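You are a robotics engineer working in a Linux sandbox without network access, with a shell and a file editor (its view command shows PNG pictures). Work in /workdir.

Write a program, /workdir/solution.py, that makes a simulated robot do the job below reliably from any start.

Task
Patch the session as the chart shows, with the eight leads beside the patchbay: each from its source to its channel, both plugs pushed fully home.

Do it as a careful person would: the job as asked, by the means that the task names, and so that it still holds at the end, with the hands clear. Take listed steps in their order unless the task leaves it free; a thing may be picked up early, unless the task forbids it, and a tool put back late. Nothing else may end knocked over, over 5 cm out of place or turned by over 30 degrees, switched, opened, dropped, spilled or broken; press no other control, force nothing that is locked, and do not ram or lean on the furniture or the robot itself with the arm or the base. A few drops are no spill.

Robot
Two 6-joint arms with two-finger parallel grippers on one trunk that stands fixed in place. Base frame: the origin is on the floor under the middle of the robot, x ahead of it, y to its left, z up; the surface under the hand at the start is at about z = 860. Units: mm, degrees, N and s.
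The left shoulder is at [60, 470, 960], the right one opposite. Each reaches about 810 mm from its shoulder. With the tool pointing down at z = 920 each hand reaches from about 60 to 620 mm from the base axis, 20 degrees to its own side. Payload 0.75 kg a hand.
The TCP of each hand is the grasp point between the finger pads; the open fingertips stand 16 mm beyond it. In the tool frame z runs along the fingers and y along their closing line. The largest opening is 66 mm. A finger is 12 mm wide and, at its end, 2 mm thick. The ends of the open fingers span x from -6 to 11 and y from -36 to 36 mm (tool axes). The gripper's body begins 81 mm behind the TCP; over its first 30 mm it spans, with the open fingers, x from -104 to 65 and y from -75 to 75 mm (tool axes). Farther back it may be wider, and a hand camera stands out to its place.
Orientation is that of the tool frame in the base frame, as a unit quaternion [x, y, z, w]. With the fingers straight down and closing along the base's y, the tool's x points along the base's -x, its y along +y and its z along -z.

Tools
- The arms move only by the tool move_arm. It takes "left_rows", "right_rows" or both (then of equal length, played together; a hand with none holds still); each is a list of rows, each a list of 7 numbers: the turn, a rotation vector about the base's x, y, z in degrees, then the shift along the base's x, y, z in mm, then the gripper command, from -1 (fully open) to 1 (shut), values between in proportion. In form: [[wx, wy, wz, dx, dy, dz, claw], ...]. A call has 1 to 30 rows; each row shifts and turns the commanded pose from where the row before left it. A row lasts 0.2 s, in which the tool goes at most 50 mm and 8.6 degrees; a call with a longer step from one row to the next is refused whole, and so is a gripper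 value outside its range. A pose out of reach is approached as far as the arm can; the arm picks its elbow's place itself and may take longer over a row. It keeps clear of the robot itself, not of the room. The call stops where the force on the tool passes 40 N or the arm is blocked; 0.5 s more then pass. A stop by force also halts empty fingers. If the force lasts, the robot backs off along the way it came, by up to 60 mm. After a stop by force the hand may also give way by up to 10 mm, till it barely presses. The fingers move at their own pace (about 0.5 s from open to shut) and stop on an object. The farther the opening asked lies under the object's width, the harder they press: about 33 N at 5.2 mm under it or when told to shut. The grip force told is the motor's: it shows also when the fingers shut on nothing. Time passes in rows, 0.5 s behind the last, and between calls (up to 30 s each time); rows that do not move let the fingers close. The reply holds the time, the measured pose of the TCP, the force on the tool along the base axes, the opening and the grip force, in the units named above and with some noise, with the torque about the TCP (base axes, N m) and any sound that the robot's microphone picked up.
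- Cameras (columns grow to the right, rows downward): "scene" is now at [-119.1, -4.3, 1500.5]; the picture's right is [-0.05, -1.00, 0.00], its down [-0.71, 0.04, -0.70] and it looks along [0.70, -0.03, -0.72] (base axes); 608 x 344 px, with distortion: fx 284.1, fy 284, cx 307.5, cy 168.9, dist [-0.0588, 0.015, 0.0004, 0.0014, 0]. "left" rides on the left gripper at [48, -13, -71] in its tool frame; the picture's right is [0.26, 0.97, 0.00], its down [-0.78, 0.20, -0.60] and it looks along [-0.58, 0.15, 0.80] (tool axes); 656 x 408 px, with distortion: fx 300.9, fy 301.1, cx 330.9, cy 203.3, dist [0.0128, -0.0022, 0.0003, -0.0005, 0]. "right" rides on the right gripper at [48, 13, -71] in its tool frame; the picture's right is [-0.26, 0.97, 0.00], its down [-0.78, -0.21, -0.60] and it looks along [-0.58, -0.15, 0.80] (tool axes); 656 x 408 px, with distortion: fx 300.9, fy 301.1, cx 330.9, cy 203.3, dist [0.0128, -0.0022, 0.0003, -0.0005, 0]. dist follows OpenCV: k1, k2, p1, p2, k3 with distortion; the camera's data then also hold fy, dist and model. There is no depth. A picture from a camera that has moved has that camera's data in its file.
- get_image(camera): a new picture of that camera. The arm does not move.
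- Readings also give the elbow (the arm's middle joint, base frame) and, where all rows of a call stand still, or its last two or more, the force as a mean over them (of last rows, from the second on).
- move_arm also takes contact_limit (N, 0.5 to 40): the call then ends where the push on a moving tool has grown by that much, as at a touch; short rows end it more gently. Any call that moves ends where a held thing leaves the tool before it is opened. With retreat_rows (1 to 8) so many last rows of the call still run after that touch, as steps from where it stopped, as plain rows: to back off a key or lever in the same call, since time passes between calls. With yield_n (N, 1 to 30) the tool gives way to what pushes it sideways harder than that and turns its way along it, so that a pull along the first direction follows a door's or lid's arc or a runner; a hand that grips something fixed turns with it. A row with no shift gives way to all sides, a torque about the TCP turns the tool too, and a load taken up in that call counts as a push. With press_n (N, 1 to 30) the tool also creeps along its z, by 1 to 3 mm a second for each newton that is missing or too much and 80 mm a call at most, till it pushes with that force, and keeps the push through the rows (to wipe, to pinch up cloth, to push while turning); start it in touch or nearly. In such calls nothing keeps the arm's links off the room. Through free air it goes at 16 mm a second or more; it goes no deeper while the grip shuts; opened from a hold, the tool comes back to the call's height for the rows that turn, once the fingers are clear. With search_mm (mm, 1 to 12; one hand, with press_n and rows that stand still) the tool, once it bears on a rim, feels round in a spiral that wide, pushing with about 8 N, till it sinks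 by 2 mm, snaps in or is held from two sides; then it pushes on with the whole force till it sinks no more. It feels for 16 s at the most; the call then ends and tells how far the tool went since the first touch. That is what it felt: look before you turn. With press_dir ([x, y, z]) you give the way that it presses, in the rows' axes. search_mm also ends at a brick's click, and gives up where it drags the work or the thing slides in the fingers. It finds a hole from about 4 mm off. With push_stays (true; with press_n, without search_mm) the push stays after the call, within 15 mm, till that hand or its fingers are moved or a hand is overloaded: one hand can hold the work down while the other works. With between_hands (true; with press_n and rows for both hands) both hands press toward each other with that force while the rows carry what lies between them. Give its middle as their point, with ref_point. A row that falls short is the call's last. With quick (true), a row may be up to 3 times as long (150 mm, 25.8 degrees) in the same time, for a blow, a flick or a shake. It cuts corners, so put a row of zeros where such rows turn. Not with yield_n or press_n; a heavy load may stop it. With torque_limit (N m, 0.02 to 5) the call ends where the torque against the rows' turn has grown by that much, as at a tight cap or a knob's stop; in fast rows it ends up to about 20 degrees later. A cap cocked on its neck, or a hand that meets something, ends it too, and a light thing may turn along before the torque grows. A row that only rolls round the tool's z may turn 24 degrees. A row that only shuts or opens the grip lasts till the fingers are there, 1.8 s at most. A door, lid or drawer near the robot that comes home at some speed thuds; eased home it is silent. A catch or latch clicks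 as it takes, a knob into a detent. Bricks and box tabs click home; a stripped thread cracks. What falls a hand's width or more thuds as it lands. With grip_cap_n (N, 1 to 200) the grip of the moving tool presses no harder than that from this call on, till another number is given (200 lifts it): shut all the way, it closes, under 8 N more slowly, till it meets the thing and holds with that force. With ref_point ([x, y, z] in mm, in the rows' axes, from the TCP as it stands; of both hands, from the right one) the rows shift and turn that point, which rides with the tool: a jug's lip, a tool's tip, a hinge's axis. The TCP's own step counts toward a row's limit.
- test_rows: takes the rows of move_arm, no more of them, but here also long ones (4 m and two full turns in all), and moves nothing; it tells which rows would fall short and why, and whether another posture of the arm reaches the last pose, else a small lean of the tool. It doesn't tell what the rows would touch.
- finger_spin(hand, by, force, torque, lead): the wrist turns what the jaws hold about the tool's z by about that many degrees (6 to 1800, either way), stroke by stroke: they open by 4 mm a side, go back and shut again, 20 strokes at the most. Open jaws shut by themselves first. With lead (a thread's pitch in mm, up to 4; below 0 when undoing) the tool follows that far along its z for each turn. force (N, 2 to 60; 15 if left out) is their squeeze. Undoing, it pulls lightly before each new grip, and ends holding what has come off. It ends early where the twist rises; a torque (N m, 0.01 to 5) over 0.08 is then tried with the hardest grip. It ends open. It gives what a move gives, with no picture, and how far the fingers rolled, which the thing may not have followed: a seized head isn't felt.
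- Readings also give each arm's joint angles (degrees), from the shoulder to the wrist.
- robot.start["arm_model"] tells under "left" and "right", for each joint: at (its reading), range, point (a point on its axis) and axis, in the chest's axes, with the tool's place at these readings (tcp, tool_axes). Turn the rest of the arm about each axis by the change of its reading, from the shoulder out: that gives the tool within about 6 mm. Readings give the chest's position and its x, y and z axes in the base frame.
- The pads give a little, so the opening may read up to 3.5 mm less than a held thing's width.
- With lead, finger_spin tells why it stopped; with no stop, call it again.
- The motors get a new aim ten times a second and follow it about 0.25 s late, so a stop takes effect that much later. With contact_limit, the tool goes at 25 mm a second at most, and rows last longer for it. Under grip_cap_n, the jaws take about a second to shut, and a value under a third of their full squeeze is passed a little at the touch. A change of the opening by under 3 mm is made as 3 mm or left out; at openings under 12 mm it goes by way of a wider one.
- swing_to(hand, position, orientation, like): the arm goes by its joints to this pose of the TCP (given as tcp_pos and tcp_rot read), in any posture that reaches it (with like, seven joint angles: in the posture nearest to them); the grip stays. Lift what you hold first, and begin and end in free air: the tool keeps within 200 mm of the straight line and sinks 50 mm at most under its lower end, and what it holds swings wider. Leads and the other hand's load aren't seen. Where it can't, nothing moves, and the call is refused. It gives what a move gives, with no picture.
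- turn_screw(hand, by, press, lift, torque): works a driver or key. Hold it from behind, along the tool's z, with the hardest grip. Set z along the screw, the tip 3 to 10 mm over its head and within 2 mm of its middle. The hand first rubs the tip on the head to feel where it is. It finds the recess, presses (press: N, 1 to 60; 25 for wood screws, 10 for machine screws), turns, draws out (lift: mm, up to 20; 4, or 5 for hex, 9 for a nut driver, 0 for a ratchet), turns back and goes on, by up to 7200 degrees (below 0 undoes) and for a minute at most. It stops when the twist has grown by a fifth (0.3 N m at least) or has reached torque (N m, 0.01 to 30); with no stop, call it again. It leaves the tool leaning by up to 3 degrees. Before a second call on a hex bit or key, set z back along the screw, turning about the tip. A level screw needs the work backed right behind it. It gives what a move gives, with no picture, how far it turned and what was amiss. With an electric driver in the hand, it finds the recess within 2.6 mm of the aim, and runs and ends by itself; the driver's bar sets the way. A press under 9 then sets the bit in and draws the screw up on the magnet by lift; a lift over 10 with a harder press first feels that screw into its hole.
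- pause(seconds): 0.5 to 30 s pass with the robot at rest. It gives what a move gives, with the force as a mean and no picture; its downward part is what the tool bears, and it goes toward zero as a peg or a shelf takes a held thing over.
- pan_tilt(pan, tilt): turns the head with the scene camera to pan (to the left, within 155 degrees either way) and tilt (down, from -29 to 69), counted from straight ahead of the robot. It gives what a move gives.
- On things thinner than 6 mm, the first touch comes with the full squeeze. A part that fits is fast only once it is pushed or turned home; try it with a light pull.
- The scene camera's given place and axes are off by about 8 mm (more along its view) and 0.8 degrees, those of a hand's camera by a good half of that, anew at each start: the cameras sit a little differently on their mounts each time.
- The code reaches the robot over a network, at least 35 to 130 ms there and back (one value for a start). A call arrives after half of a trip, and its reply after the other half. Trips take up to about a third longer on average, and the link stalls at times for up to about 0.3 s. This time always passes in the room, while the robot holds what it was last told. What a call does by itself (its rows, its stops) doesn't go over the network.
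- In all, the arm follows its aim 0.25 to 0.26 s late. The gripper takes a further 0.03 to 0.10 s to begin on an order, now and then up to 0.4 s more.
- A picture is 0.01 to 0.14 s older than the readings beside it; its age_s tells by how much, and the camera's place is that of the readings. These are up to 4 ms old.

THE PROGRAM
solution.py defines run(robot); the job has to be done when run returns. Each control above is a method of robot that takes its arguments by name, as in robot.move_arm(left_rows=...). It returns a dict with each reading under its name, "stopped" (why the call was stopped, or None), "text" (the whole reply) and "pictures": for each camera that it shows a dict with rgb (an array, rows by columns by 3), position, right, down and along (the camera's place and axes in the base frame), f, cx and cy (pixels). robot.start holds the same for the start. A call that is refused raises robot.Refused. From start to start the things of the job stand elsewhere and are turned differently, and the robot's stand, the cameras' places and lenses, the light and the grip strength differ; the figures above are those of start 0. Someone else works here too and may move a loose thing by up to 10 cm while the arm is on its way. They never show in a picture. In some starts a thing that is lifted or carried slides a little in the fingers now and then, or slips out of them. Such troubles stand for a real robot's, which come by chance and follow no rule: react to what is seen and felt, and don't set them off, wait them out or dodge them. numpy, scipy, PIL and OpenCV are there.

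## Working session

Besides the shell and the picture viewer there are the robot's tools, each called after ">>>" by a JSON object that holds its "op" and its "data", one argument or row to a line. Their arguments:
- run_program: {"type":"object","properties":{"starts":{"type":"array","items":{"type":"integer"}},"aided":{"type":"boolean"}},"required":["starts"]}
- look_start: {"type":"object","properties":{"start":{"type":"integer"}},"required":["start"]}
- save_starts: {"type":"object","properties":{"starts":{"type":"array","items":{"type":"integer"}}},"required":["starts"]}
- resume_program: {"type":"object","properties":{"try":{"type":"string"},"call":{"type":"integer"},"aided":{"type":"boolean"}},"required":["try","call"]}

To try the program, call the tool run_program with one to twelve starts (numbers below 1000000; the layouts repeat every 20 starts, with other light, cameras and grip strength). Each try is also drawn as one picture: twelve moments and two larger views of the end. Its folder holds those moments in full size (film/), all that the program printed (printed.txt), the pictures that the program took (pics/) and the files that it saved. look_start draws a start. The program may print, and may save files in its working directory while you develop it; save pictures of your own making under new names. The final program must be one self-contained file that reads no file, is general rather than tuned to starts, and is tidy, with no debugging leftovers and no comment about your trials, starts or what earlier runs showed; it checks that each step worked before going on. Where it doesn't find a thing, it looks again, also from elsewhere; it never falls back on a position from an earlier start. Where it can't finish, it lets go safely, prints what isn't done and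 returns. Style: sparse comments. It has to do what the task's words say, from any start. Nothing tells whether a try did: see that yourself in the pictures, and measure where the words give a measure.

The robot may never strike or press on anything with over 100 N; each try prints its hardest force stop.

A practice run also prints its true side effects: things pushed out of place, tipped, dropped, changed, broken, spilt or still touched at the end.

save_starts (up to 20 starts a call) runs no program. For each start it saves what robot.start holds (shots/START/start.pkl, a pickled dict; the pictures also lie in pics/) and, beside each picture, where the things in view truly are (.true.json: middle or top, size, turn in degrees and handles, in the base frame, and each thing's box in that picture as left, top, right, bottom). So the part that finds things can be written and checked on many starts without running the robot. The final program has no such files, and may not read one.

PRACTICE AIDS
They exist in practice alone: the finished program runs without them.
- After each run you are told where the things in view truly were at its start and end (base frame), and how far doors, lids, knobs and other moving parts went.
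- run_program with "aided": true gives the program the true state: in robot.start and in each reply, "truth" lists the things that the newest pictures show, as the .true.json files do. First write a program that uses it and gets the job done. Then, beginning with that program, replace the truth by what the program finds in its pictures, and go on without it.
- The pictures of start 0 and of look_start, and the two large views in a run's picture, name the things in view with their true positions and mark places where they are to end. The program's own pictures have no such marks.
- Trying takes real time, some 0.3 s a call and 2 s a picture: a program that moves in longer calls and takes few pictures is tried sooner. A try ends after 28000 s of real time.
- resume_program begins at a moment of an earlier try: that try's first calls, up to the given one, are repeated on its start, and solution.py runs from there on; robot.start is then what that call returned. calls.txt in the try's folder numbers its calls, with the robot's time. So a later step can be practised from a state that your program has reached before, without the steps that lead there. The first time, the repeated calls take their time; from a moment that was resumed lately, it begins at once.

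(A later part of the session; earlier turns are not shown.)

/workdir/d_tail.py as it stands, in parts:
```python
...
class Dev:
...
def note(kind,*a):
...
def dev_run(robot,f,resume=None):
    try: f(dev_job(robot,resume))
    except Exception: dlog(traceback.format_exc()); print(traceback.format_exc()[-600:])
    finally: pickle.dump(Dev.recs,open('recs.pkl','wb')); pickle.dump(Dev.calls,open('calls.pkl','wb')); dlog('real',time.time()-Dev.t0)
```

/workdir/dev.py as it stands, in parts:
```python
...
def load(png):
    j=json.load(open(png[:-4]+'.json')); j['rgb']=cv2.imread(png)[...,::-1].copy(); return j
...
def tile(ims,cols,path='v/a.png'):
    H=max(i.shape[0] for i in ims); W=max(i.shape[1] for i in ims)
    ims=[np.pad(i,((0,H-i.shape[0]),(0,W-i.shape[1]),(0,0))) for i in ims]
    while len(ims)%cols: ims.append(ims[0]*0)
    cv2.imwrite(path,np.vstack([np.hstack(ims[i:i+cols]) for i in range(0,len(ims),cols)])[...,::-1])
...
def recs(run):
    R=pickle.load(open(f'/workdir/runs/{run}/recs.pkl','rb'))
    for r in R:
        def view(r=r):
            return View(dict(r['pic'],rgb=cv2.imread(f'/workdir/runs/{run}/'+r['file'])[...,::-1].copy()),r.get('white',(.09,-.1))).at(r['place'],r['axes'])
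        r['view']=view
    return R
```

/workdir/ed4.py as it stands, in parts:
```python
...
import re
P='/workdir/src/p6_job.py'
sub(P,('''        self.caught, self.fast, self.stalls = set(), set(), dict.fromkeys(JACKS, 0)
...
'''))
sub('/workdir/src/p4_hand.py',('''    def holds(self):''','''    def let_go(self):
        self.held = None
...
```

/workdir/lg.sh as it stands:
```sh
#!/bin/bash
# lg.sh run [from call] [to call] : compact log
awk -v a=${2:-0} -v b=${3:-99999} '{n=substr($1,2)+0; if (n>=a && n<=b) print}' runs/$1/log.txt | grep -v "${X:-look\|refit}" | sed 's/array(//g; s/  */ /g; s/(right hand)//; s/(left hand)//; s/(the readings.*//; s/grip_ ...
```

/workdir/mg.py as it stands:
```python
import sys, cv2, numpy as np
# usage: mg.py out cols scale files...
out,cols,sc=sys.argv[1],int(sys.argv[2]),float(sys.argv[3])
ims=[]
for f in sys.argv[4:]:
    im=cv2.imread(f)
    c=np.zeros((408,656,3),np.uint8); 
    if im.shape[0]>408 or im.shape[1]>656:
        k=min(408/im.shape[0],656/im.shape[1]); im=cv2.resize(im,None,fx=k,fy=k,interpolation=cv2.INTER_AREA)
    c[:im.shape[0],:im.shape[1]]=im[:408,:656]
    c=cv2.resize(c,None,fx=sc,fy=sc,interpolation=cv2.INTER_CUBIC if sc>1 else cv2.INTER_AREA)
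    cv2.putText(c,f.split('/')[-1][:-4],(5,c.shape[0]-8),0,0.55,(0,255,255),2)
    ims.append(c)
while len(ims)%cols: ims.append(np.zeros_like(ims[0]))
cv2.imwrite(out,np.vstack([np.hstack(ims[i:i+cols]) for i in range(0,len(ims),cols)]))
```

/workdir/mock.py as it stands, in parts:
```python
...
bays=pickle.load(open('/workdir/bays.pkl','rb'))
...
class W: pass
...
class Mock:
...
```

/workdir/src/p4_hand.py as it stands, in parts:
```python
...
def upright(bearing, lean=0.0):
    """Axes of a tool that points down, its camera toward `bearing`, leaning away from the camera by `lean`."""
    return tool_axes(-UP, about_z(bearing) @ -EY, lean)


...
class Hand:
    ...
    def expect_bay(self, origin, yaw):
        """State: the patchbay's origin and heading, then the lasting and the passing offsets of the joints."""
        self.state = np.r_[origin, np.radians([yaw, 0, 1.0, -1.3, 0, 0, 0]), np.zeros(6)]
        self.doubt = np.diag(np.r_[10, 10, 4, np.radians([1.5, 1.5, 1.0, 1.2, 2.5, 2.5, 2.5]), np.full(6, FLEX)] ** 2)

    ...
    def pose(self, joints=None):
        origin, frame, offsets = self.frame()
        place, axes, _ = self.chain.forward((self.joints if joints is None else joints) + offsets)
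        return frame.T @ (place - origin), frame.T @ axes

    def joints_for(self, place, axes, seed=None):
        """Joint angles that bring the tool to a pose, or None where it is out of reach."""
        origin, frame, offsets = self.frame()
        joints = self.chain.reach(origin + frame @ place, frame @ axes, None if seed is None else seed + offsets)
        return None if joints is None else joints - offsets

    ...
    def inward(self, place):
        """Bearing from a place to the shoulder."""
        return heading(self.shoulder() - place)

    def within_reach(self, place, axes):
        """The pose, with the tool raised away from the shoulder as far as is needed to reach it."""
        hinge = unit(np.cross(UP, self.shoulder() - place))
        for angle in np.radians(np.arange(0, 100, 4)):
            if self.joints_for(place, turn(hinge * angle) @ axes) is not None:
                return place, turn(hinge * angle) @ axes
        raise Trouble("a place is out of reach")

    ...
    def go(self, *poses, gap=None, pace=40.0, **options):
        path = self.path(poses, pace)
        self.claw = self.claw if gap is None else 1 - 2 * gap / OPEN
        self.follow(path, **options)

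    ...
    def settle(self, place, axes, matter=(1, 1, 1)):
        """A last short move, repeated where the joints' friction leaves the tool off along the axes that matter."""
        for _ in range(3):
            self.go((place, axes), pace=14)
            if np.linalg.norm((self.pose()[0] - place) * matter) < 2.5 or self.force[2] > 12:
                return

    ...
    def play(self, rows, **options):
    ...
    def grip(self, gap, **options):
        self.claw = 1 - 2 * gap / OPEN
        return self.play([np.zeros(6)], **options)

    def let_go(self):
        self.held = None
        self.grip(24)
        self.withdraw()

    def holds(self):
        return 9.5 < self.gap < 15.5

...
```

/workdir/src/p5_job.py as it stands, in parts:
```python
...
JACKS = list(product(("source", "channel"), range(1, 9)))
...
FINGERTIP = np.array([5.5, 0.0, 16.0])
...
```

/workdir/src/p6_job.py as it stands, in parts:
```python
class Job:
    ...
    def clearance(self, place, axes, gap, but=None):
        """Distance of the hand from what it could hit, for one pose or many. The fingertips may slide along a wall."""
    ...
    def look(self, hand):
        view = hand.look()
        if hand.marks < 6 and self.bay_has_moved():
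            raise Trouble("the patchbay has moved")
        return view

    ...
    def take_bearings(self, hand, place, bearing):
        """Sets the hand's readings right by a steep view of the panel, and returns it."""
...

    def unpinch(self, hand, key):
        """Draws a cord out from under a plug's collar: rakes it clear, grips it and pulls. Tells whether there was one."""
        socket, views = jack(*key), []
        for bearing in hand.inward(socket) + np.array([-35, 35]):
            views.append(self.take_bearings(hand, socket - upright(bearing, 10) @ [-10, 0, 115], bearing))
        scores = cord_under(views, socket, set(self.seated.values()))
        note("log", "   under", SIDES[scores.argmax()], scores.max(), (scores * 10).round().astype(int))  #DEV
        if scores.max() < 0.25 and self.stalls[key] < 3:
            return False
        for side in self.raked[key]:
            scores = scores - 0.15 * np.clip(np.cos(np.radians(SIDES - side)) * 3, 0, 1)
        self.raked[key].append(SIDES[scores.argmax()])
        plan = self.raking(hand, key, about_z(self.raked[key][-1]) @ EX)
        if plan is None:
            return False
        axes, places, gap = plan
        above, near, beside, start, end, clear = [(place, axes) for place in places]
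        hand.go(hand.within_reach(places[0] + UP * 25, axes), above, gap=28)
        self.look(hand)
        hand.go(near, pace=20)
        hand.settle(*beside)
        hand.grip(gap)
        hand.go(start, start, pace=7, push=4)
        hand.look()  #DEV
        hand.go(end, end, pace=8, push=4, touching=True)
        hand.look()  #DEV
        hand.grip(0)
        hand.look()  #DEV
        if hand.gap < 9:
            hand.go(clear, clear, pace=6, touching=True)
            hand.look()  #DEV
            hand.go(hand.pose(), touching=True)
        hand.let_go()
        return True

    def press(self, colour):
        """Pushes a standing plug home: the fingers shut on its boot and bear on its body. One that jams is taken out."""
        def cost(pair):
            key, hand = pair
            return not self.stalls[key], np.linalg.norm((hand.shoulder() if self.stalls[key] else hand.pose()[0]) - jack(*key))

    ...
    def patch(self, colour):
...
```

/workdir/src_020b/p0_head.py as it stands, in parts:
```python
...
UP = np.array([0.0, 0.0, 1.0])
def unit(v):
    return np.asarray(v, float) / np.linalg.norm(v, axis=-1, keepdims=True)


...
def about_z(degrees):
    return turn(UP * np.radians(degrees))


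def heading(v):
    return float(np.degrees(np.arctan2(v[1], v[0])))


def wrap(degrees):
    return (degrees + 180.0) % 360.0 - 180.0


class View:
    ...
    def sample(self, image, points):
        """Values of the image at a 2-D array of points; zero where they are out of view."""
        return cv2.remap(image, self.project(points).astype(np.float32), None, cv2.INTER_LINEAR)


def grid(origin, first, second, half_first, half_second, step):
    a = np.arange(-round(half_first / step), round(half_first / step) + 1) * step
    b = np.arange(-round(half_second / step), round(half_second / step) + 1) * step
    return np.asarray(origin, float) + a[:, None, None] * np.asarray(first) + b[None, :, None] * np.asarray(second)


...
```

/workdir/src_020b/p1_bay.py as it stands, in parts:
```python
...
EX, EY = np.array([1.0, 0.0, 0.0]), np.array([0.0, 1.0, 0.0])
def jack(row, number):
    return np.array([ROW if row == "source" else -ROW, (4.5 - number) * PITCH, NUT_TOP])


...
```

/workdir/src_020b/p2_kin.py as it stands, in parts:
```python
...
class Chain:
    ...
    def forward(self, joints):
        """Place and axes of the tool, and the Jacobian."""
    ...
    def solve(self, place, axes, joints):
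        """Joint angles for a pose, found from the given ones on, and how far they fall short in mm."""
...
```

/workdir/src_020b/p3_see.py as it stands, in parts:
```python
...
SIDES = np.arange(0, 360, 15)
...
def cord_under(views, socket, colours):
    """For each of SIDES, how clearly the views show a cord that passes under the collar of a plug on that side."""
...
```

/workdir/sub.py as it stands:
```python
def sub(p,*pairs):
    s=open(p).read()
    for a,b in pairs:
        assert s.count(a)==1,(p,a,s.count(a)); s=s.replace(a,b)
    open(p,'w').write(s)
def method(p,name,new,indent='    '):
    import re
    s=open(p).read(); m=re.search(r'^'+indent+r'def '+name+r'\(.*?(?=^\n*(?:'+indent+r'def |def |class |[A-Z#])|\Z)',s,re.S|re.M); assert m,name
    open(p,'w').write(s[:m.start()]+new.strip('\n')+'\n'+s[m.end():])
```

View /workdir/v/a.png

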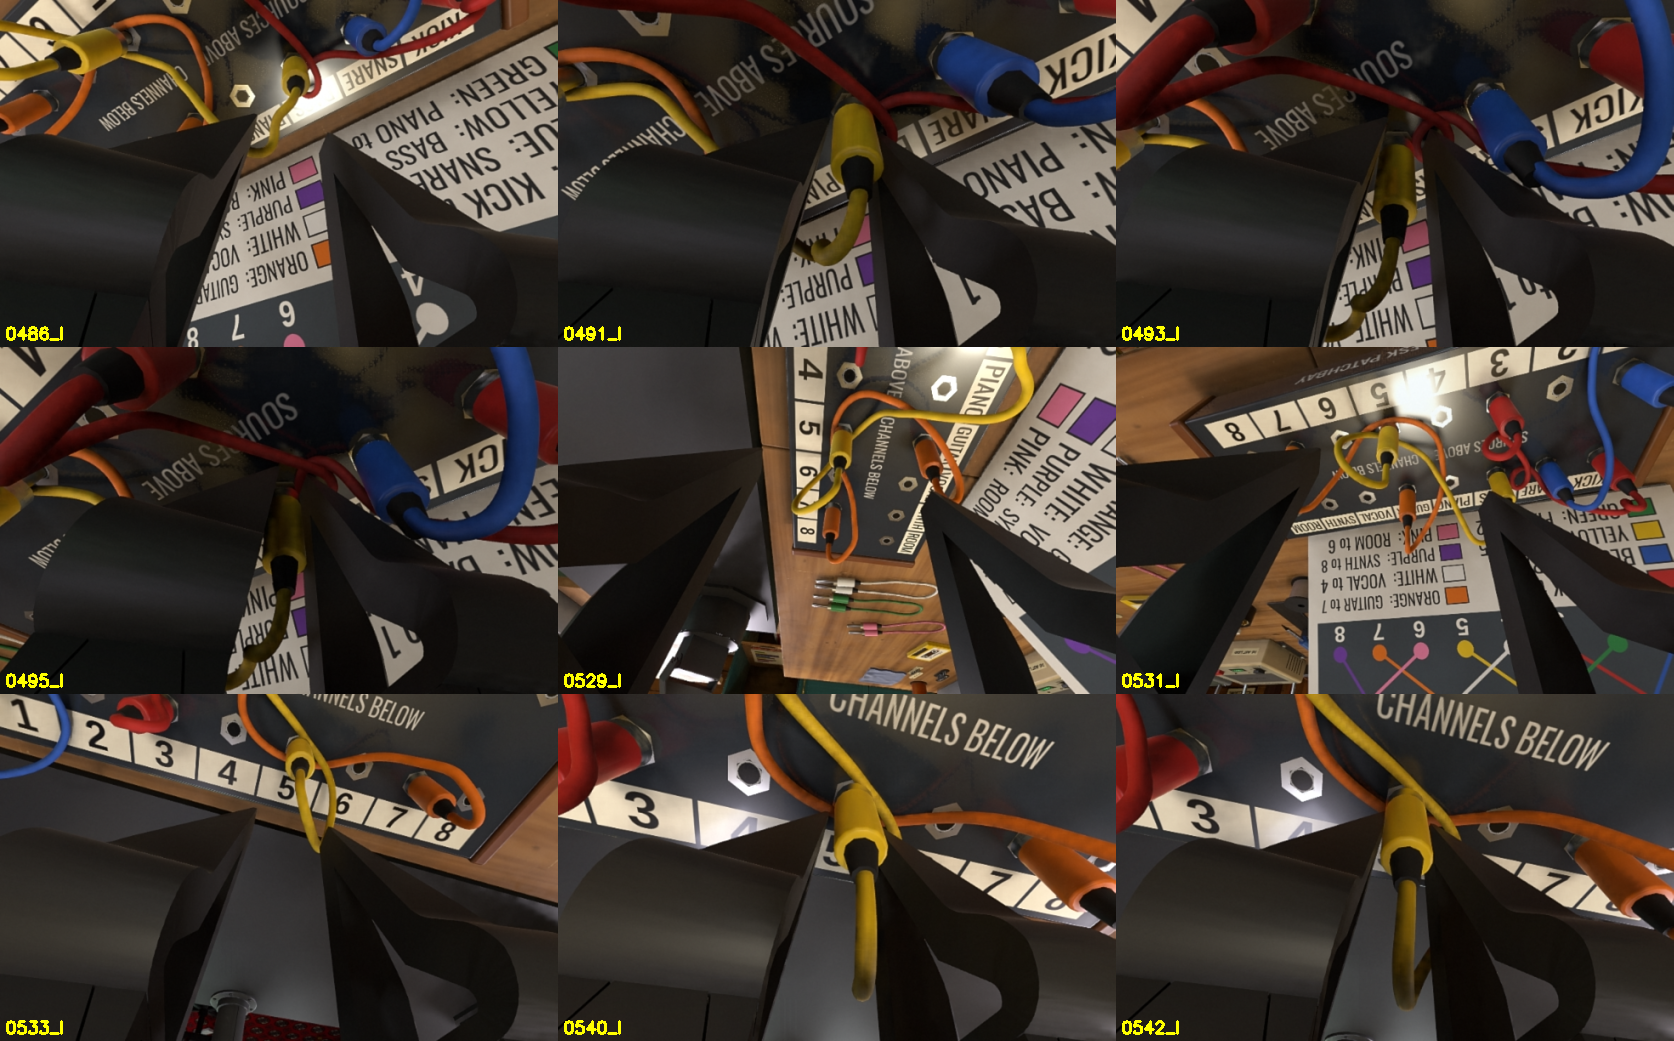

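```bash
cd /workdir && X="refit\|tight\|standing" W=135 ./lg.sh 021_start24 563 620 | grep -v "^\[[0-9 ]*\] mv l [0-9]* .*gap 6.2"; python3 - <<'E'
import pickle
for run in ('020_start24','021_start24'):
    R=pickle.load(open(f'runs/{run}/recs.pkl','rb')); o=[]
    for r in R:
        n=int(r['file'][3:7])
        if 440<n<620 and r['truth']:
            z=[int(t['centre'][2]) for t in r['truth'] if t['name']=='blue patch plug']
            if z and (not o or o[-1][1]!=z): o.append((n,z))
    print(run,o[:25])
E
```

```text
[563 634] mv l 5 [ 260.1 66.9 1058.2] F [ 0.8 0. -5.9] gap 24.2 0.2 
[563 634] TROUBLE the plug doesnt go home
[564 634] bay [284.3 44. 910. ] 0.0 0.48 0.29
[564 634] == point yellow {c1: bl0, s2: bl0, s1: re0, c3: re0, s5: or0, c7: or0, s3: ye0, c5: ye3}
[565 636] mv l 6 [ 277. 68.6 1020.9] F [-6.9 10.7 -3.6] gap 66.0 0.0 
[566 636] look l [-27.8 9.3 110.6] marks (20, 12) reach 11.0 moved [ 0.5 -1.7 -0.5]
[567 640] mv l 12 [ 250.5 55.3 1025.8] F [ 3.3 -7.7 2.6] gap 66.0 0.1 
[568 640] look l [-53.4 -3.6 115.4] marks (29, 17) reach 11.0 moved [ 1. -0.3 0. ]
[568 640] under 315 0.84 [2 1 2 1 0 1 1 1 1 1 3 6 6 5 3 2 1 1 1 2 3 8 8 7]
[568 640] raking 0.57 -45.0 -75.0 bearing 105.0 lean [ 0. -0.] 17
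[569 643] mv l 8 [ 271.9 42.9 1001.8] F [ 4.4 -11. 3.9] gap 28.1 0.1 
[570 643] look l [-32.9 -16.9 89.7] marks (17, 17) reach 11.0 moved [ 0.1 -1.3 -0.5]
[571 644] mv l 2 [274.5 44.5 963.7] F [ 0.6 -2.1 4.2] gap 28.1 0.2 
[572 645] mv l 2 [273.7 42.4 947.3] F [ 2. -2.1 4.6] gap 28.1 0.2 
[573 646] mv l 1 [271.9 42.1 946.4] F [ 2.1 -1.7 4.7] gap 17.2 0.1 
[574 648] mv l 4 [272.1 42.7 927.1] F [ 1. -3.9 12.4] gap 17.2 0.5 
[575 648] look l [-32.5 -17.2 15.6] marks (8, 23) reach 16.0 moved [ 0.8 -1.4 -1. ]
[576 650] mv l 6 [280.3 23.9 927.5] F [ 2.3 -3.4 4.2] gap 16.6 0.1 stopped in row 6 : the force on the tool passed its limit at 40 N 
[576 650] TROUBLE the arm was stopped
[577 651] mv l 1 {cap: 200} [282.6 27.7 927.8] F [-1.9 5.9 0.6] gap 25.7 0.1 
[578 653] mv l 5 [ 288.6 17.6 1056.3] F [ 0.4 0.2 -4.2] gap 26.0 0.0 
[579 653] bay [285.2 38.6 910. ] 2.0 0.7 0.4
[579 653] == point yellow {c1: bl0, s2: bl0, s1: re0, c3: re0, s5: or0, c7: or0, s3: ye0, c5: ye3}
[580 655] mv l 5 [ 272.5 65.9 1024.5] F [ 6.4 -11.9 3. ] gap 65.8 0.1 
[581 655] look l [-33.6 10.8 114.8] marks (19, 12) reach 11.0 moved [-0.8 2.6 1.3]
[582 658] mv l 10 [ 250.7 55.4 1017.7] F [-3.4 10.1 -4.1] gap 65.8 0.0 
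[583 658] look l [-54.1 0.6 108.2] marks (28, 20) reach 11.0 moved [ 0. 3.3 -0. ]
[583 658] under 165 0.68 [2 2 2 1 0 1 1 1 0 1 3 7 7 6 2 1 1 1 2 2 2 3 2 1]
[583 658] raking 0.27 165.0 165.0 bearing 165.0 lean [ 0. -0.] 17
[584 660] mv l 4 [ 288.1 30.9 1011.7] F [ 2.9 -6.9 4.5] gap 27.8 0.1 
[585 660] look l [-15.8 -23.8 100.6] marks (18, 23) reach 10.0 moved [ 0.7 2.5 -0.3]
[586 661] mv l 3 [288.3 30.4 966.1] F [ 1.6 -2.4 8.3] gap 27.8 0.1 
[587 662] mv l 2 [287.9 31.1 946.9] F [-0.1 -3.7 9.3] gap 27.8 0.5 
[588 663] mv l 1 [288. 30.9 945.1] F [ 0.8 -3.8 8.7] gap 17.2 0.4 
[589 664] mv l 4 [288.3 28.8 934.3] F [ 1.5 -4.7 20.8] gap 16.9 0.1 
[590 664] look l [-16.2 -24.7 23.7] marks (9, 24) reach 16.0 moved [-0.1 1.2 -0.2]
[591 666] mv l 6 [267.9 38.4 935.1] F [ 10.3 -10.5 12.4] gap 17.4 1.1 
[592 666] look l [-36.5 -15. 24.5] marks (14, 25) reach 8.0 moved [ 0.6 0.6 -0.4]
[593 668] mv l 1 [265. 36.7 935.2] F [ 7.5 -8.5 10.9] gap 7.0 33.2 
[594 668] look l [-39.4 -16.7 24.5] marks (11, 29) reach 16.0 moved [-0.2 0.3 0.1]
[595 670] mv l 6 [256. 43. 940.4] F [ 12.5 -16.5 2.8] gap 2.1 32.9 
[596 670] look l [-48.1 -10.3 29.7] marks (12, 32) reach 16.0 moved [ 0.1 0.3 -0.1]
[597 671] mv l 1 [256.3 42.7 941.3] F [-2.2 4.1 -1.5] gap 1.8 32.4 
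[598 673] mv l 1 [258.4 41.8 941.8] F [ 0.8 -0.9 1. ] gap 23.9 0.4 
[599 675] mv l 5 [ 255.8 45.7 1051.7] F [-6.1 13.7 -6.9] gap 23.9 0.2 
[600 677] mv l 9 [ 294. 67.7 1047. ] F [ 7.7 -13.4 4.5] gap 66.0 0.0 
[601 677] look l [-11.2 11.7 137.6] marks (18, 12) reach 11.0 moved [-0.6 1.1 0.5]
[602 678] mv l 3 [269.7 60.5 998.2] F [ 5.6 -10.2 1.3] gap 28.1 0.0 
[603 678] look l [-36.2 6.4 90.8] marks (15, 14) reach 10.0 moved [-0.4 0.8 0.6]
[604 680] mv l 3 [273.2 41.2 976.4] F [-4.3 9.7 -2.3] gap 28.1 0.0 
[605 681] mv l 1 [276.7 34.2 968.4] F [-4.3 10.4 -1.4] gap 28.1 0.0 
[606 682] closed at [ 1.6 -0.6 2.9] gap 6.2
[608 684] look l [-29.6 -22.8 60.3] marks (13, 14) reach 8.0 moved [-0.2 0.6 0.4]
[608 684] pushed [ 0.1 -2.5 6.4] 16 20 False 4.78 [0. 0.]
[610 685] look l [-29.4 -22.9 58.3] marks (11, 16) reach 5.0 moved [ 0.1 0.1 -0.2]
[610 685] pushed [ 0.2 -2.6 4.4] 23 28 False 4.47 [0. 0.]
[612 687] look l [-29.5 -22.7 56.8] marks (11, 16) reach 5.0 moved [ 0. -0. 0.]
[612 687] pushed [ 0.2 -2.4 2.8] 28 32 False 4.42 [0. 0.]
[614 690] mv l 1 [277.6 31.5 964.3] F [ 0.5 -3.7 -2.5] gap 24.2 0.0 
[615 690] look l [-29.4 -22.6 57.2] marks (11, 16) reach 5.0 moved [0.6 0.3 0.2]
[616 692] mv l 5 [ 266.2 65.1 1057.9] F [-1. 0. -5.6] gap 24.2 0.1 
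[616 692] TROUBLE the plug doesnt go home
[616 692] Traceback (most recent call last):
[616 692] real 5308.77
020_start24 [(441, [916, 918]), (583, [918]), (601, [916, 918]), (603, [918]), (615, [916, 918])]
021_start24 [(482, [916, 918])]
```

```bash
cd /workdir && R=runs/021_start24/im; python3 mg.py v/a.png 3 0.85 $R/0575_l.png $R/0585_l.png $R/0590_l.png $R/0592_l.png $R/0594_l.png $R/0596_l.png $R/0601_l.png $R/0603_l.png $R/0615_l.png; python3 - <<'E'
import pickle,glob
for run in sorted(glob.glob('runs/020_*')):
    R=pickle.load(open(f'{run}/recs.pkl','rb'))
    for c in ('blue','red','orange','yellow','green'):
        o=[]
        for r in R:
            n=int(r['file'][3:7])
            if r['truth']:
                z=[round(float(t['centre'][2]),1) for t in r['truth'] if t['name']==c+' patch plug']
                if len(z)==2 and max(z)<922 and min(z)>914 and (not o or o[-1][1]!=z): o.append((n,z))
        print(run[-2:],c,o[:7])
E
```

```text
24 blue [(177, [916.0, 918.0]), (879, [916.0, 917.0])]
24 red [(270, [916.0, 919.0]), (282, [916.0, 916.0])]
24 orange [(381, [917.0, 919.0]), (383, [917.0, 916.0])]
24 yellow [(491, [919.0, 919.0]), (493, [919.0, 918.0]), (495, [919.0, 919.0]), (514, [919.0, 921.0]), (523, [919.0, 919.0]), (525, [919.0, 918.0]), (532, [919.0, 919.0])]
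24 green [(1265, [916.0, 916.0])]
36 blue [(210, [916.0, 916.0])]
36 red [(299, [916.0, 916.0])]
36 orange [(404, [916.0, 921.0]), (406, [916.0, 916.0])]
36 yellow [(505, [916.0, 919.0]), (507, [916.0, 918.0]), (511, [916.0, 920.0]), (566, [916.0, 919.0]), (568, [916.0, 917.0]), (574, [916.0, 920.0]), (1059, [916.0, 919.0])]
36 green [(941, [916.0, 916.0])]
38 blue [(883, [916.0, 916.0])]
38 red [(158, [917.0, 916.0])]
38 orange [(376, [916.0, 916.0])]
38 yellow [(507, [916.0, 916.0])]
38 green [(1082, [918.0, 916.0]), (1084, [916.0, 916.0])]
39 blue [(762, [916.0, 916.0])]
39 red [(103, [916.0, 916.0])]
39 orange [(279, [916.0, 918.0]), (281, [916.0, 916.0])]
39 yellow [(412, [916.0, 916.0])]
39 green [(997, [916.0, 916.0])]
```

View /workdir/v/a.png

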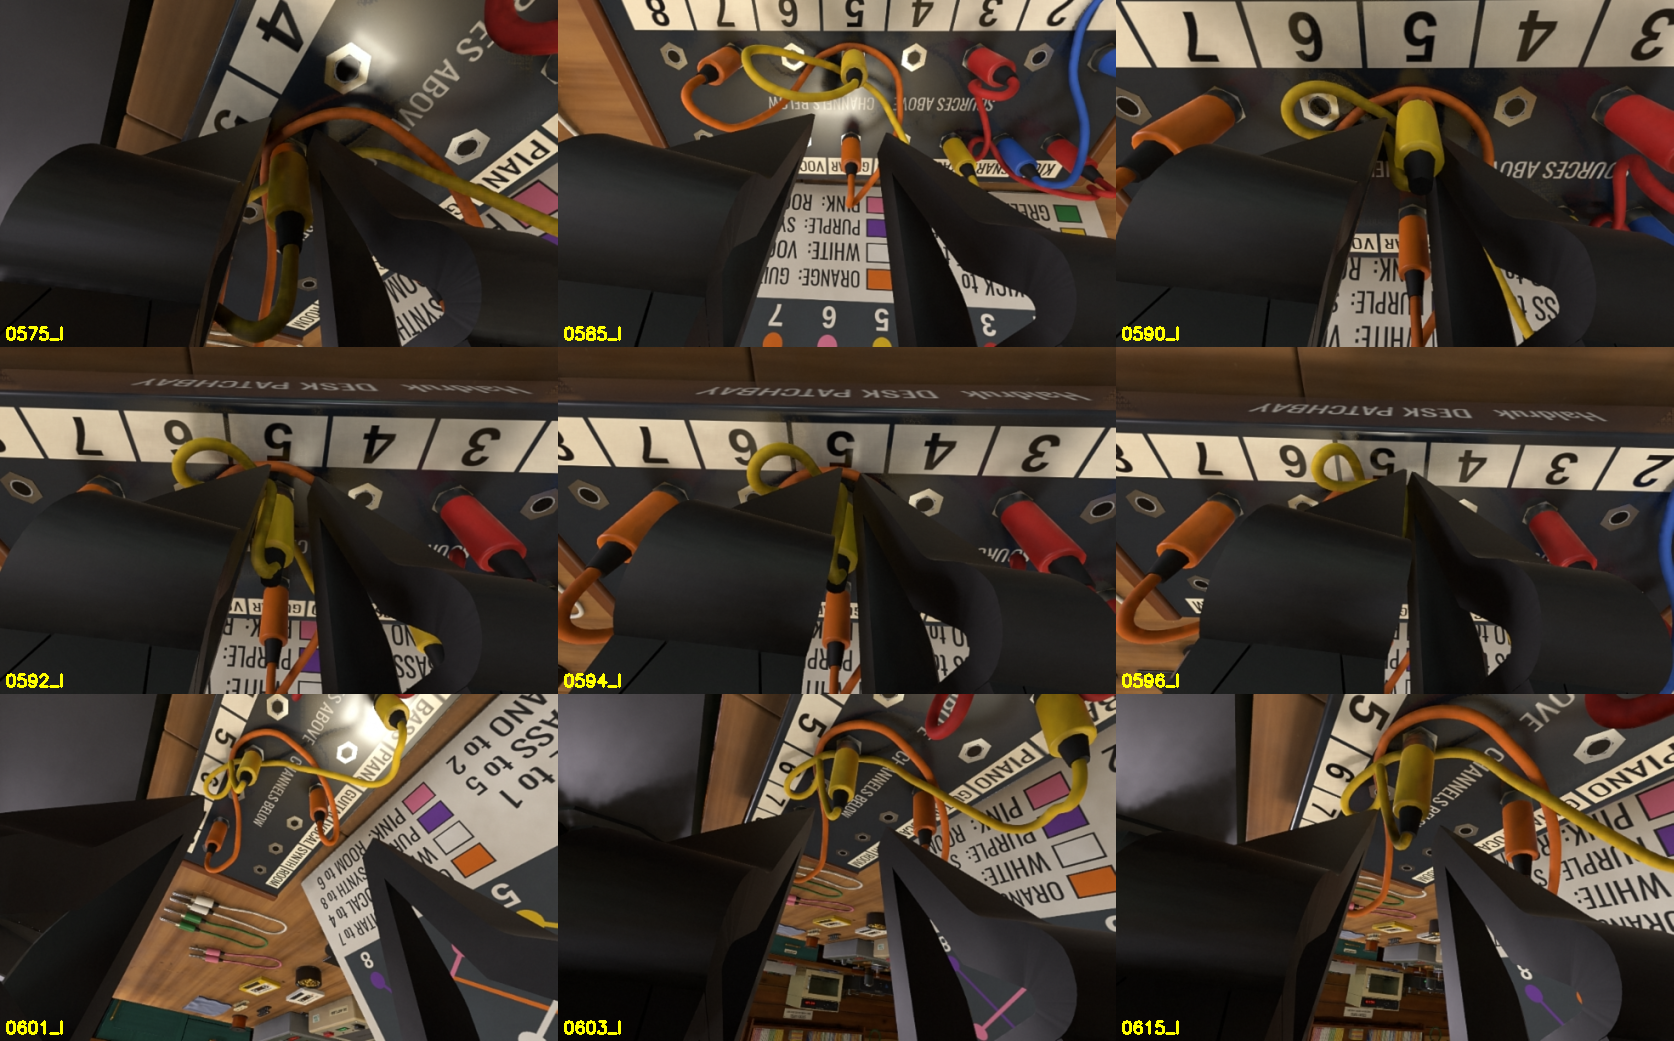

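```bash
cd /workdir && cat > t60.py <<'E'
from dev import *
run='021_start24'; J=jack('channel',5); R={int(r['file'][3:7]):r for r in recs(run) if r['kind']=='look'}
ims=[]
for n in (514,526,529,531,533,550,566,568,581,583,603,615):
    v=R[n]['view'](); im=v.sample(v.rgb,grid(J+UP*2,-EX,-EY,39,39,.3))[:260,:260]; im=(255*(im/255.)**.75).astype(np.uint8)
    cv2.circle(im,(130,130),23,(0,255,255),1); d=v.place-J
    cv2.putText(im,f"{n} az{heading(d):.0f} el{np.degrees(np.arcsin(unit(d)[2])):.0f}",(2,13),0,.45,(255,255,255),1); ims.append(im)
tile(ims,6)
for S in ((526,),(529,531),(526,529,531),(526,529,531,533),(581,583),(601,603,615)):
    V=[R[n]['view']() for n in S]; print(S,[(c,int(SIDES[s.argmax()]),round(float(s.max()),2)) for c in ('yellow','orange') for s in [cord_under(V,J,[c])]])
E
python3 t60.py
```

```text
(526,) [('yellow', 330, 0.81), ('orange', 180, 0.66)]
(529, 531) [('yellow', 330, 0.83), ('orange', 180, 0.65)]
(526, 529, 531) [('yellow', 330, 0.82), ('orange', 180, 0.65)]
(526, 529, 531, 533) [('yellow', 330, 0.78), ('orange', 180, 0.6)]
(581, 583) [('yellow', 315, 0.26), ('orange', 165, 0.68)]
(601, 603, 615) [('yellow', 285, 0.51), ('orange', 225, 0.26)]
```

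View /workdir/v/a.png

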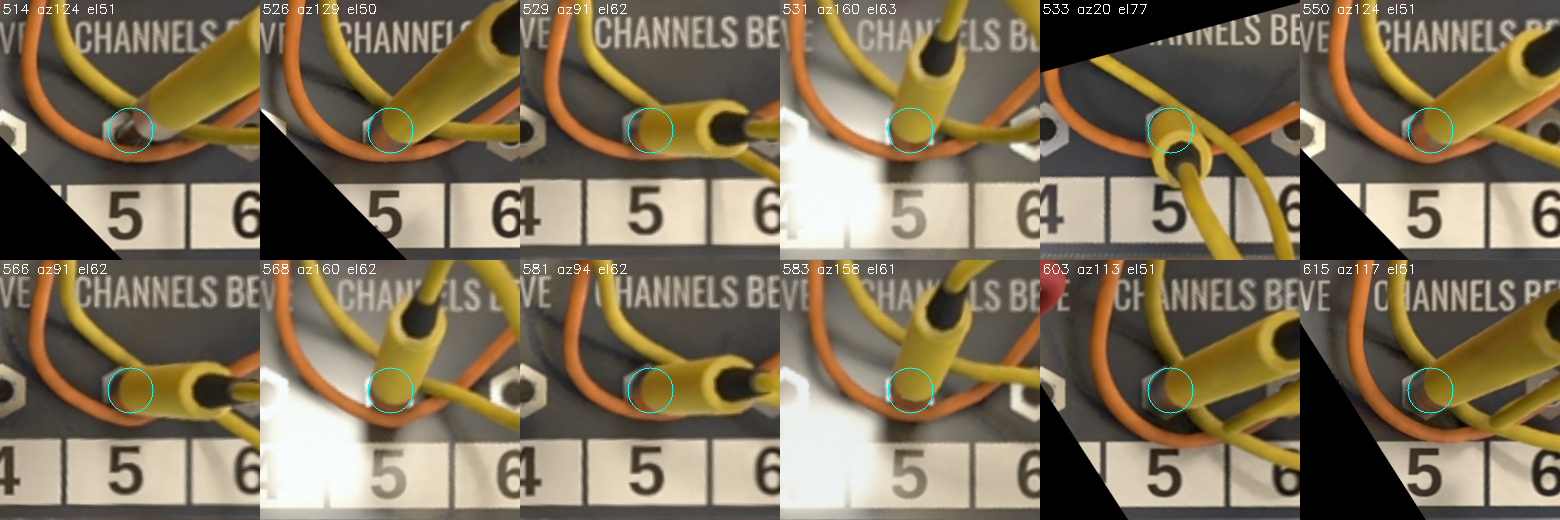

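```bash
cd /workdir && cat > ed5.py <<'E'
from sub import *
P='/workdir/src/p6_job.py'
method(P,'raking','''
    def raking(self, hand, key, side):
        """How the fingertips best pass on both sides of a plug toward a side: their way, the tool's axes, and its place
        when they stand at the jack. None if there is no room."""
        options, liked = [], (0, 25, -25)[len(self.raked[key]) % 3]
        for aside, flip, lean in product(range(-45, 46, 15), (0, 180), range(-24, 25, 8)):
            way, axes = about_z(side + aside) @ EX, upright(side + aside + flip, lean)
            tilt = -axes[:, 2] @ way
            foot = jack(*key) - axes @ FINGERTIP + UP * 5.5 * abs(tilt)
            room = self.clearance(foot + np.outer((-9, 0, 10), way), axes, 17, key).min()
            cost = ((aside - liked) / 35) ** 2 + (4 * (tilt - 0.2)) ** 2 + 0.6 * max(3 - room, 0)
            options.append((cost + abs(wrap(heading(axes[:, 0]) - hand.inward(foot))) / 180, way, axes, foot))
        for cost, way, axes, foot in sorted(options, key=lambda option: option[0]):
            if all(hand.joints_for(foot + way * far + UP * z, axes) is not None for far, z in ((-9, 0), (10, 0), (-22, 78), (22, 78))):
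                note("log", "raking", cost, side, heading(way), "bearing", heading(axes[:, 0]), "tilt", np.degrees(-axes[:, 2] @ way))  #DEV
                return way, axes, foot
        return None
''')
method(P,'unpinch','''
    def unpinch(self, hand, key):
        """Frees a cord that is caught under a plug's collar. Tells whether there was one.

        The plug is eased up, the fingertips slide down beside it and rake the cord out, which then springs above the collar."""
        socket, views = jack(*key), []
        for bearing in hand.inward(socket) + np.array([-40, 40]):
            views.append(self.take_bearings(hand, socket - upright(bearing, 10) @ [-10, 0, 115], bearing))
        scores = cord_under(views, socket, set(self.seated.values()))
        note("log", "   under", SIDES[scores.argmax()], scores.max(), (scores * 10).round().astype(int))  #DEV
        if scores.max() < 0.25 and self.stalls[key] < 3:
            return False
        for side in self.raked[key]:
            scores = scores - 0.1 * np.clip(np.cos(np.radians(SIDES - side)) * 3, 0, 1)
        plan = self.raking(hand, key, SIDES[scores.argmax()])
        self.raked[key].append(SIDES[scores.argmax()])
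        if plan is None:
            return False
        way, axes, foot = plan

        def at(far, z):
            return foot + way * far + UP * z, axes

        first = max((22, -22)[::(-1) ** self.stalls[key]], key=lambda far: min(self.clearance(*at(far, 45), 28, key), 3))
        hand.go(hand.within_reach(*at(first, 105)), at(first, 78), gap=28)
        self.look(hand)
        hand.go(at(first, 48), at(0.3 * first, 30), pace=16)
        hand.settle(*at(0, 18))
        hand.look()  #DEV
        hand.grip(0)
        if hand.holds():
            hand.loosen()
            self.caught.discard(key)
            foot = foot + np.cross(UP, way) * ((hand.pose()[0] - foot) @ np.cross(UP, way))
        hand.grip(17)
        hand.go(at(0, 8), at(-9, 8), at(-9, 0.5), at(-9, 0.5), pace=6, touching=True)
        hand.look()  #DEV
        height = (hand.pose()[0] - foot)[2]
        note("log", "   tips at", height)  #DEV
        hand.go(at(-8, height), at(11, height), at(11, height), pace=6, touching=True)
        hand.look()  #DEV
        hand.go(at(11, 26), pace=8, touching=True)
        hand.look()  #DEV
        hand.let_go()
        return True
''')
sub('/workdir/src/p4_hand.py',('''    def let_go(self):''','''    def loosen(self):
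        """Pulls on the gripped plug, harder step by step, till it just begins to slide."""
        start, heard = self.pose()[0][2], self.heard
        for _ in range(14):
            self.aim = self.joints_for(self.pose(self.aim)[0] + UP * 1.4, self.pose(self.aim)[1], self.aim)
            self.play([[0, 0, 0, 0, 0, 1.4]])
            note("log", "   risen", self.pose()[0][2] - start)  #DEV
            if self.pose()[0][2] - start > 1.3 or self.force[2] < -19:
                break
        self.go(self.pose(), touching=True)
        self.heard = heard

    def let_go(self):'''))
E
python3 ed5.py; grep -n "def play" -A12 src/p4_hand.py | head -5
```

```text
228:    def play(self, rows, **options):
229-        rows = [[*map(float, row), self.claw] for row in rows]
230-        try:
231-            reply = self.robot.move_arm(**{self.name + "_rows": rows}, **options)
232-        except self.robot.Refused as refusal:
```

```bash
cd /workdir && python3 - <<'E'
from sub import *
sub('/workdir/src/p4_hand.py',('''            self.aim = self.joints_for(self.pose(self.aim)[0] + UP * 1.4, self.pose(self.aim)[1], self.aim)
''','''            place, axes, _ = self.chain.forward(self.aim)
            self.aim = self.chain.solve(place + UP * 1.4, axes, self.aim)[0]
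'''))
E
cat > e3.py <<'E'
def exp(job):
    Dev.most=2; Dev.until=544+160
    job.patch('yellow')
    print(job.proud,job.stalls)
def run(robot): dev_run(robot,exp,resume='020_start24/ck_0480')
E
python3 mk.py e3.py
cat > t61.py <<'E'
import mock; from mock import *
W.clock=0; W.calls=0; W.r=Mock(4,np.random.default_rng(0),0); job=W.job=Job(W.r)
for h in job.hands.values(): h.expect_bay(*bays[4][:2])
job.seated={key:'red' for key in JACKS}; job.proud={key:3 for key in JACKS}; mock.VERB=True
for key,side in ((('channel',5),180),(('source',3),0),(('source',2),90)):
    mock.cord_under=lambda *a: (SIDES==side)*.7
    key=[k for k in job.seated if k==key][0]; job.stalls[key]=1
    print(job.unpinch(job.hands[1],key),W.clock)
E
python3 t61.py 2>&1 | grep -v risen
```

```text
    8    under 180 0.7 [0 0 0 0 0 0 0 0 0 0 0 0 7 0 0 0 0 0 0 0 0 0 0 0]
    8 raking 0.4 180 180.0 bearing 180.0 tilt 7.97
    16    tips at 0.5
True 21.7
    29    under 0 0.7 [7 0 0 0 0 0 0 0 0 0 0 0 0 0 0 0 0 0 0 0 0 0 0 0]
    29 raking 1.27 0 0.0 bearing -0.0 tilt 7.97
    42    tips at 0.5
True 47.6
    55    under 90 0.7 [0 0 0 0 0 0 7 0 0 0 0 0 0 0 0 0 0 0 0 0 0 0 0 0]
    55 raking 0.29 90 90.0 bearing 90.0 tilt 7.97
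    65    tips at 0.5
True 71.10000000000001
```

>>> {"op": "resume_program", "data": {
  "try": "020_start24",
  "call": 480,
  "aided": true
}}

```text
start 24: the program ran to its end; ended at 699 s after 150 calls; force stops 0; side effects: none; picture: runs/022_start24/film.png
truly, at the start (base frame, mm): red patch lead middle [444.0, 290.0, 904.0]; red patch plug middle [361.0, 303.0, 866.0], turned 89.0 degrees; red patch plug middle [360.0, 267.0, 866.0], turned 89.0 degrees; blue patch lead middle [394.0, -187.0, 863.0]; blue patch plug middle [290.0, -161.0, 866.0], turned 86.0 degrees; blue patch plug middle [287.0, -197.0, 866.0], turned 86.0 degrees; yellow patch lead middle [503.0, 395.0, 863.0]; yellow patch plug middle [418.0, 461.0, 866.0], turned 62.0 degrees; yellow patch plug middle [401.0, 430.0, 866.0], turned 62.0 degrees; green patch lead middle [406.0, -323.0, 863.0]; green patch plug middle [300.0, -305.0, 866.0], turned 91.0 degrees; green patch plug middle [300.0, -341.0, 866.0], turned 91.0 degrees; orange patch lead middle [354.0, 332.0, 863.0]; orange patch plug middle [247.0, 346.0, 866.0], turned 90.0 degrees; orange patch plug middle [247.0, 310.0, 866.0], turned 90.0 degrees; white patch lead middle [407.0, -252.0, 863.0]
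truly, at the end (base frame, mm): red patch lead middle [329.0, 125.0, 953.0]; red patch plug middle [279.0, 106.0, 916.0], turned -169.0 degrees; red patch plug middle [340.0, 181.0, 916.0], turned 45.0 degrees; blue patch lead middle [272.0, 176.0, 946.0]; blue patch plug middle [339.0, 143.0, 916.0], turned 119.0 degrees; blue patch plug middle [279.0, 182.0, 918.0], turned 107.0 degrees; yellow patch lead middle [303.0, 44.0, 948.0]; yellow patch plug middle [339.0, 105.0, 916.0], turned 0.0 degrees; yellow patch plug middle [278.0, 30.0, 916.0], turned 96.0 degrees; green patch lead middle [406.0, -323.0, 863.0]; green patch plug middle [300.0, -305.0, 866.0], turned 91.0 degrees; green patch plug middle [300.0, -341.0, 866.0], turned 91.0 degrees; orange patch lead middle [302.0, 17.0, 943.0]; orange patch plug middle [338.0, 29.0, 917.0], turned -13.0 degrees; orange patch plug middle [277.0, -46.0, 916.0], turned 180.0 degrees; white patch lead middle [407.0, -253.0, 863.0]
{('channel', 6): np.float64(13.42260159849502), ('channel', 3): 0, ('channel', 1): 0, ('source', 2): 0, ('source', 1): 0, ('source', 5): 0, ('channel', 7): 0, ('source', 3): 0, ('channel', 5): 0} {('source', 1): np.int64(1), ('source', 2): 0, ('source', 3): np.int64(1), ('source', 4): 0, ('source', 5): 0, ('source', 6): 0, ('source', 7): 0, ('source', 8): 0, ('channel', 1): 0, ('channel', 2): 0, ('channel', 3): 0, ('channel', 4): 0, ('channel', 5): np.int64(2), ('channel', 6): 0, ('channel', 7): 0, ('channel', 8): 0}
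```

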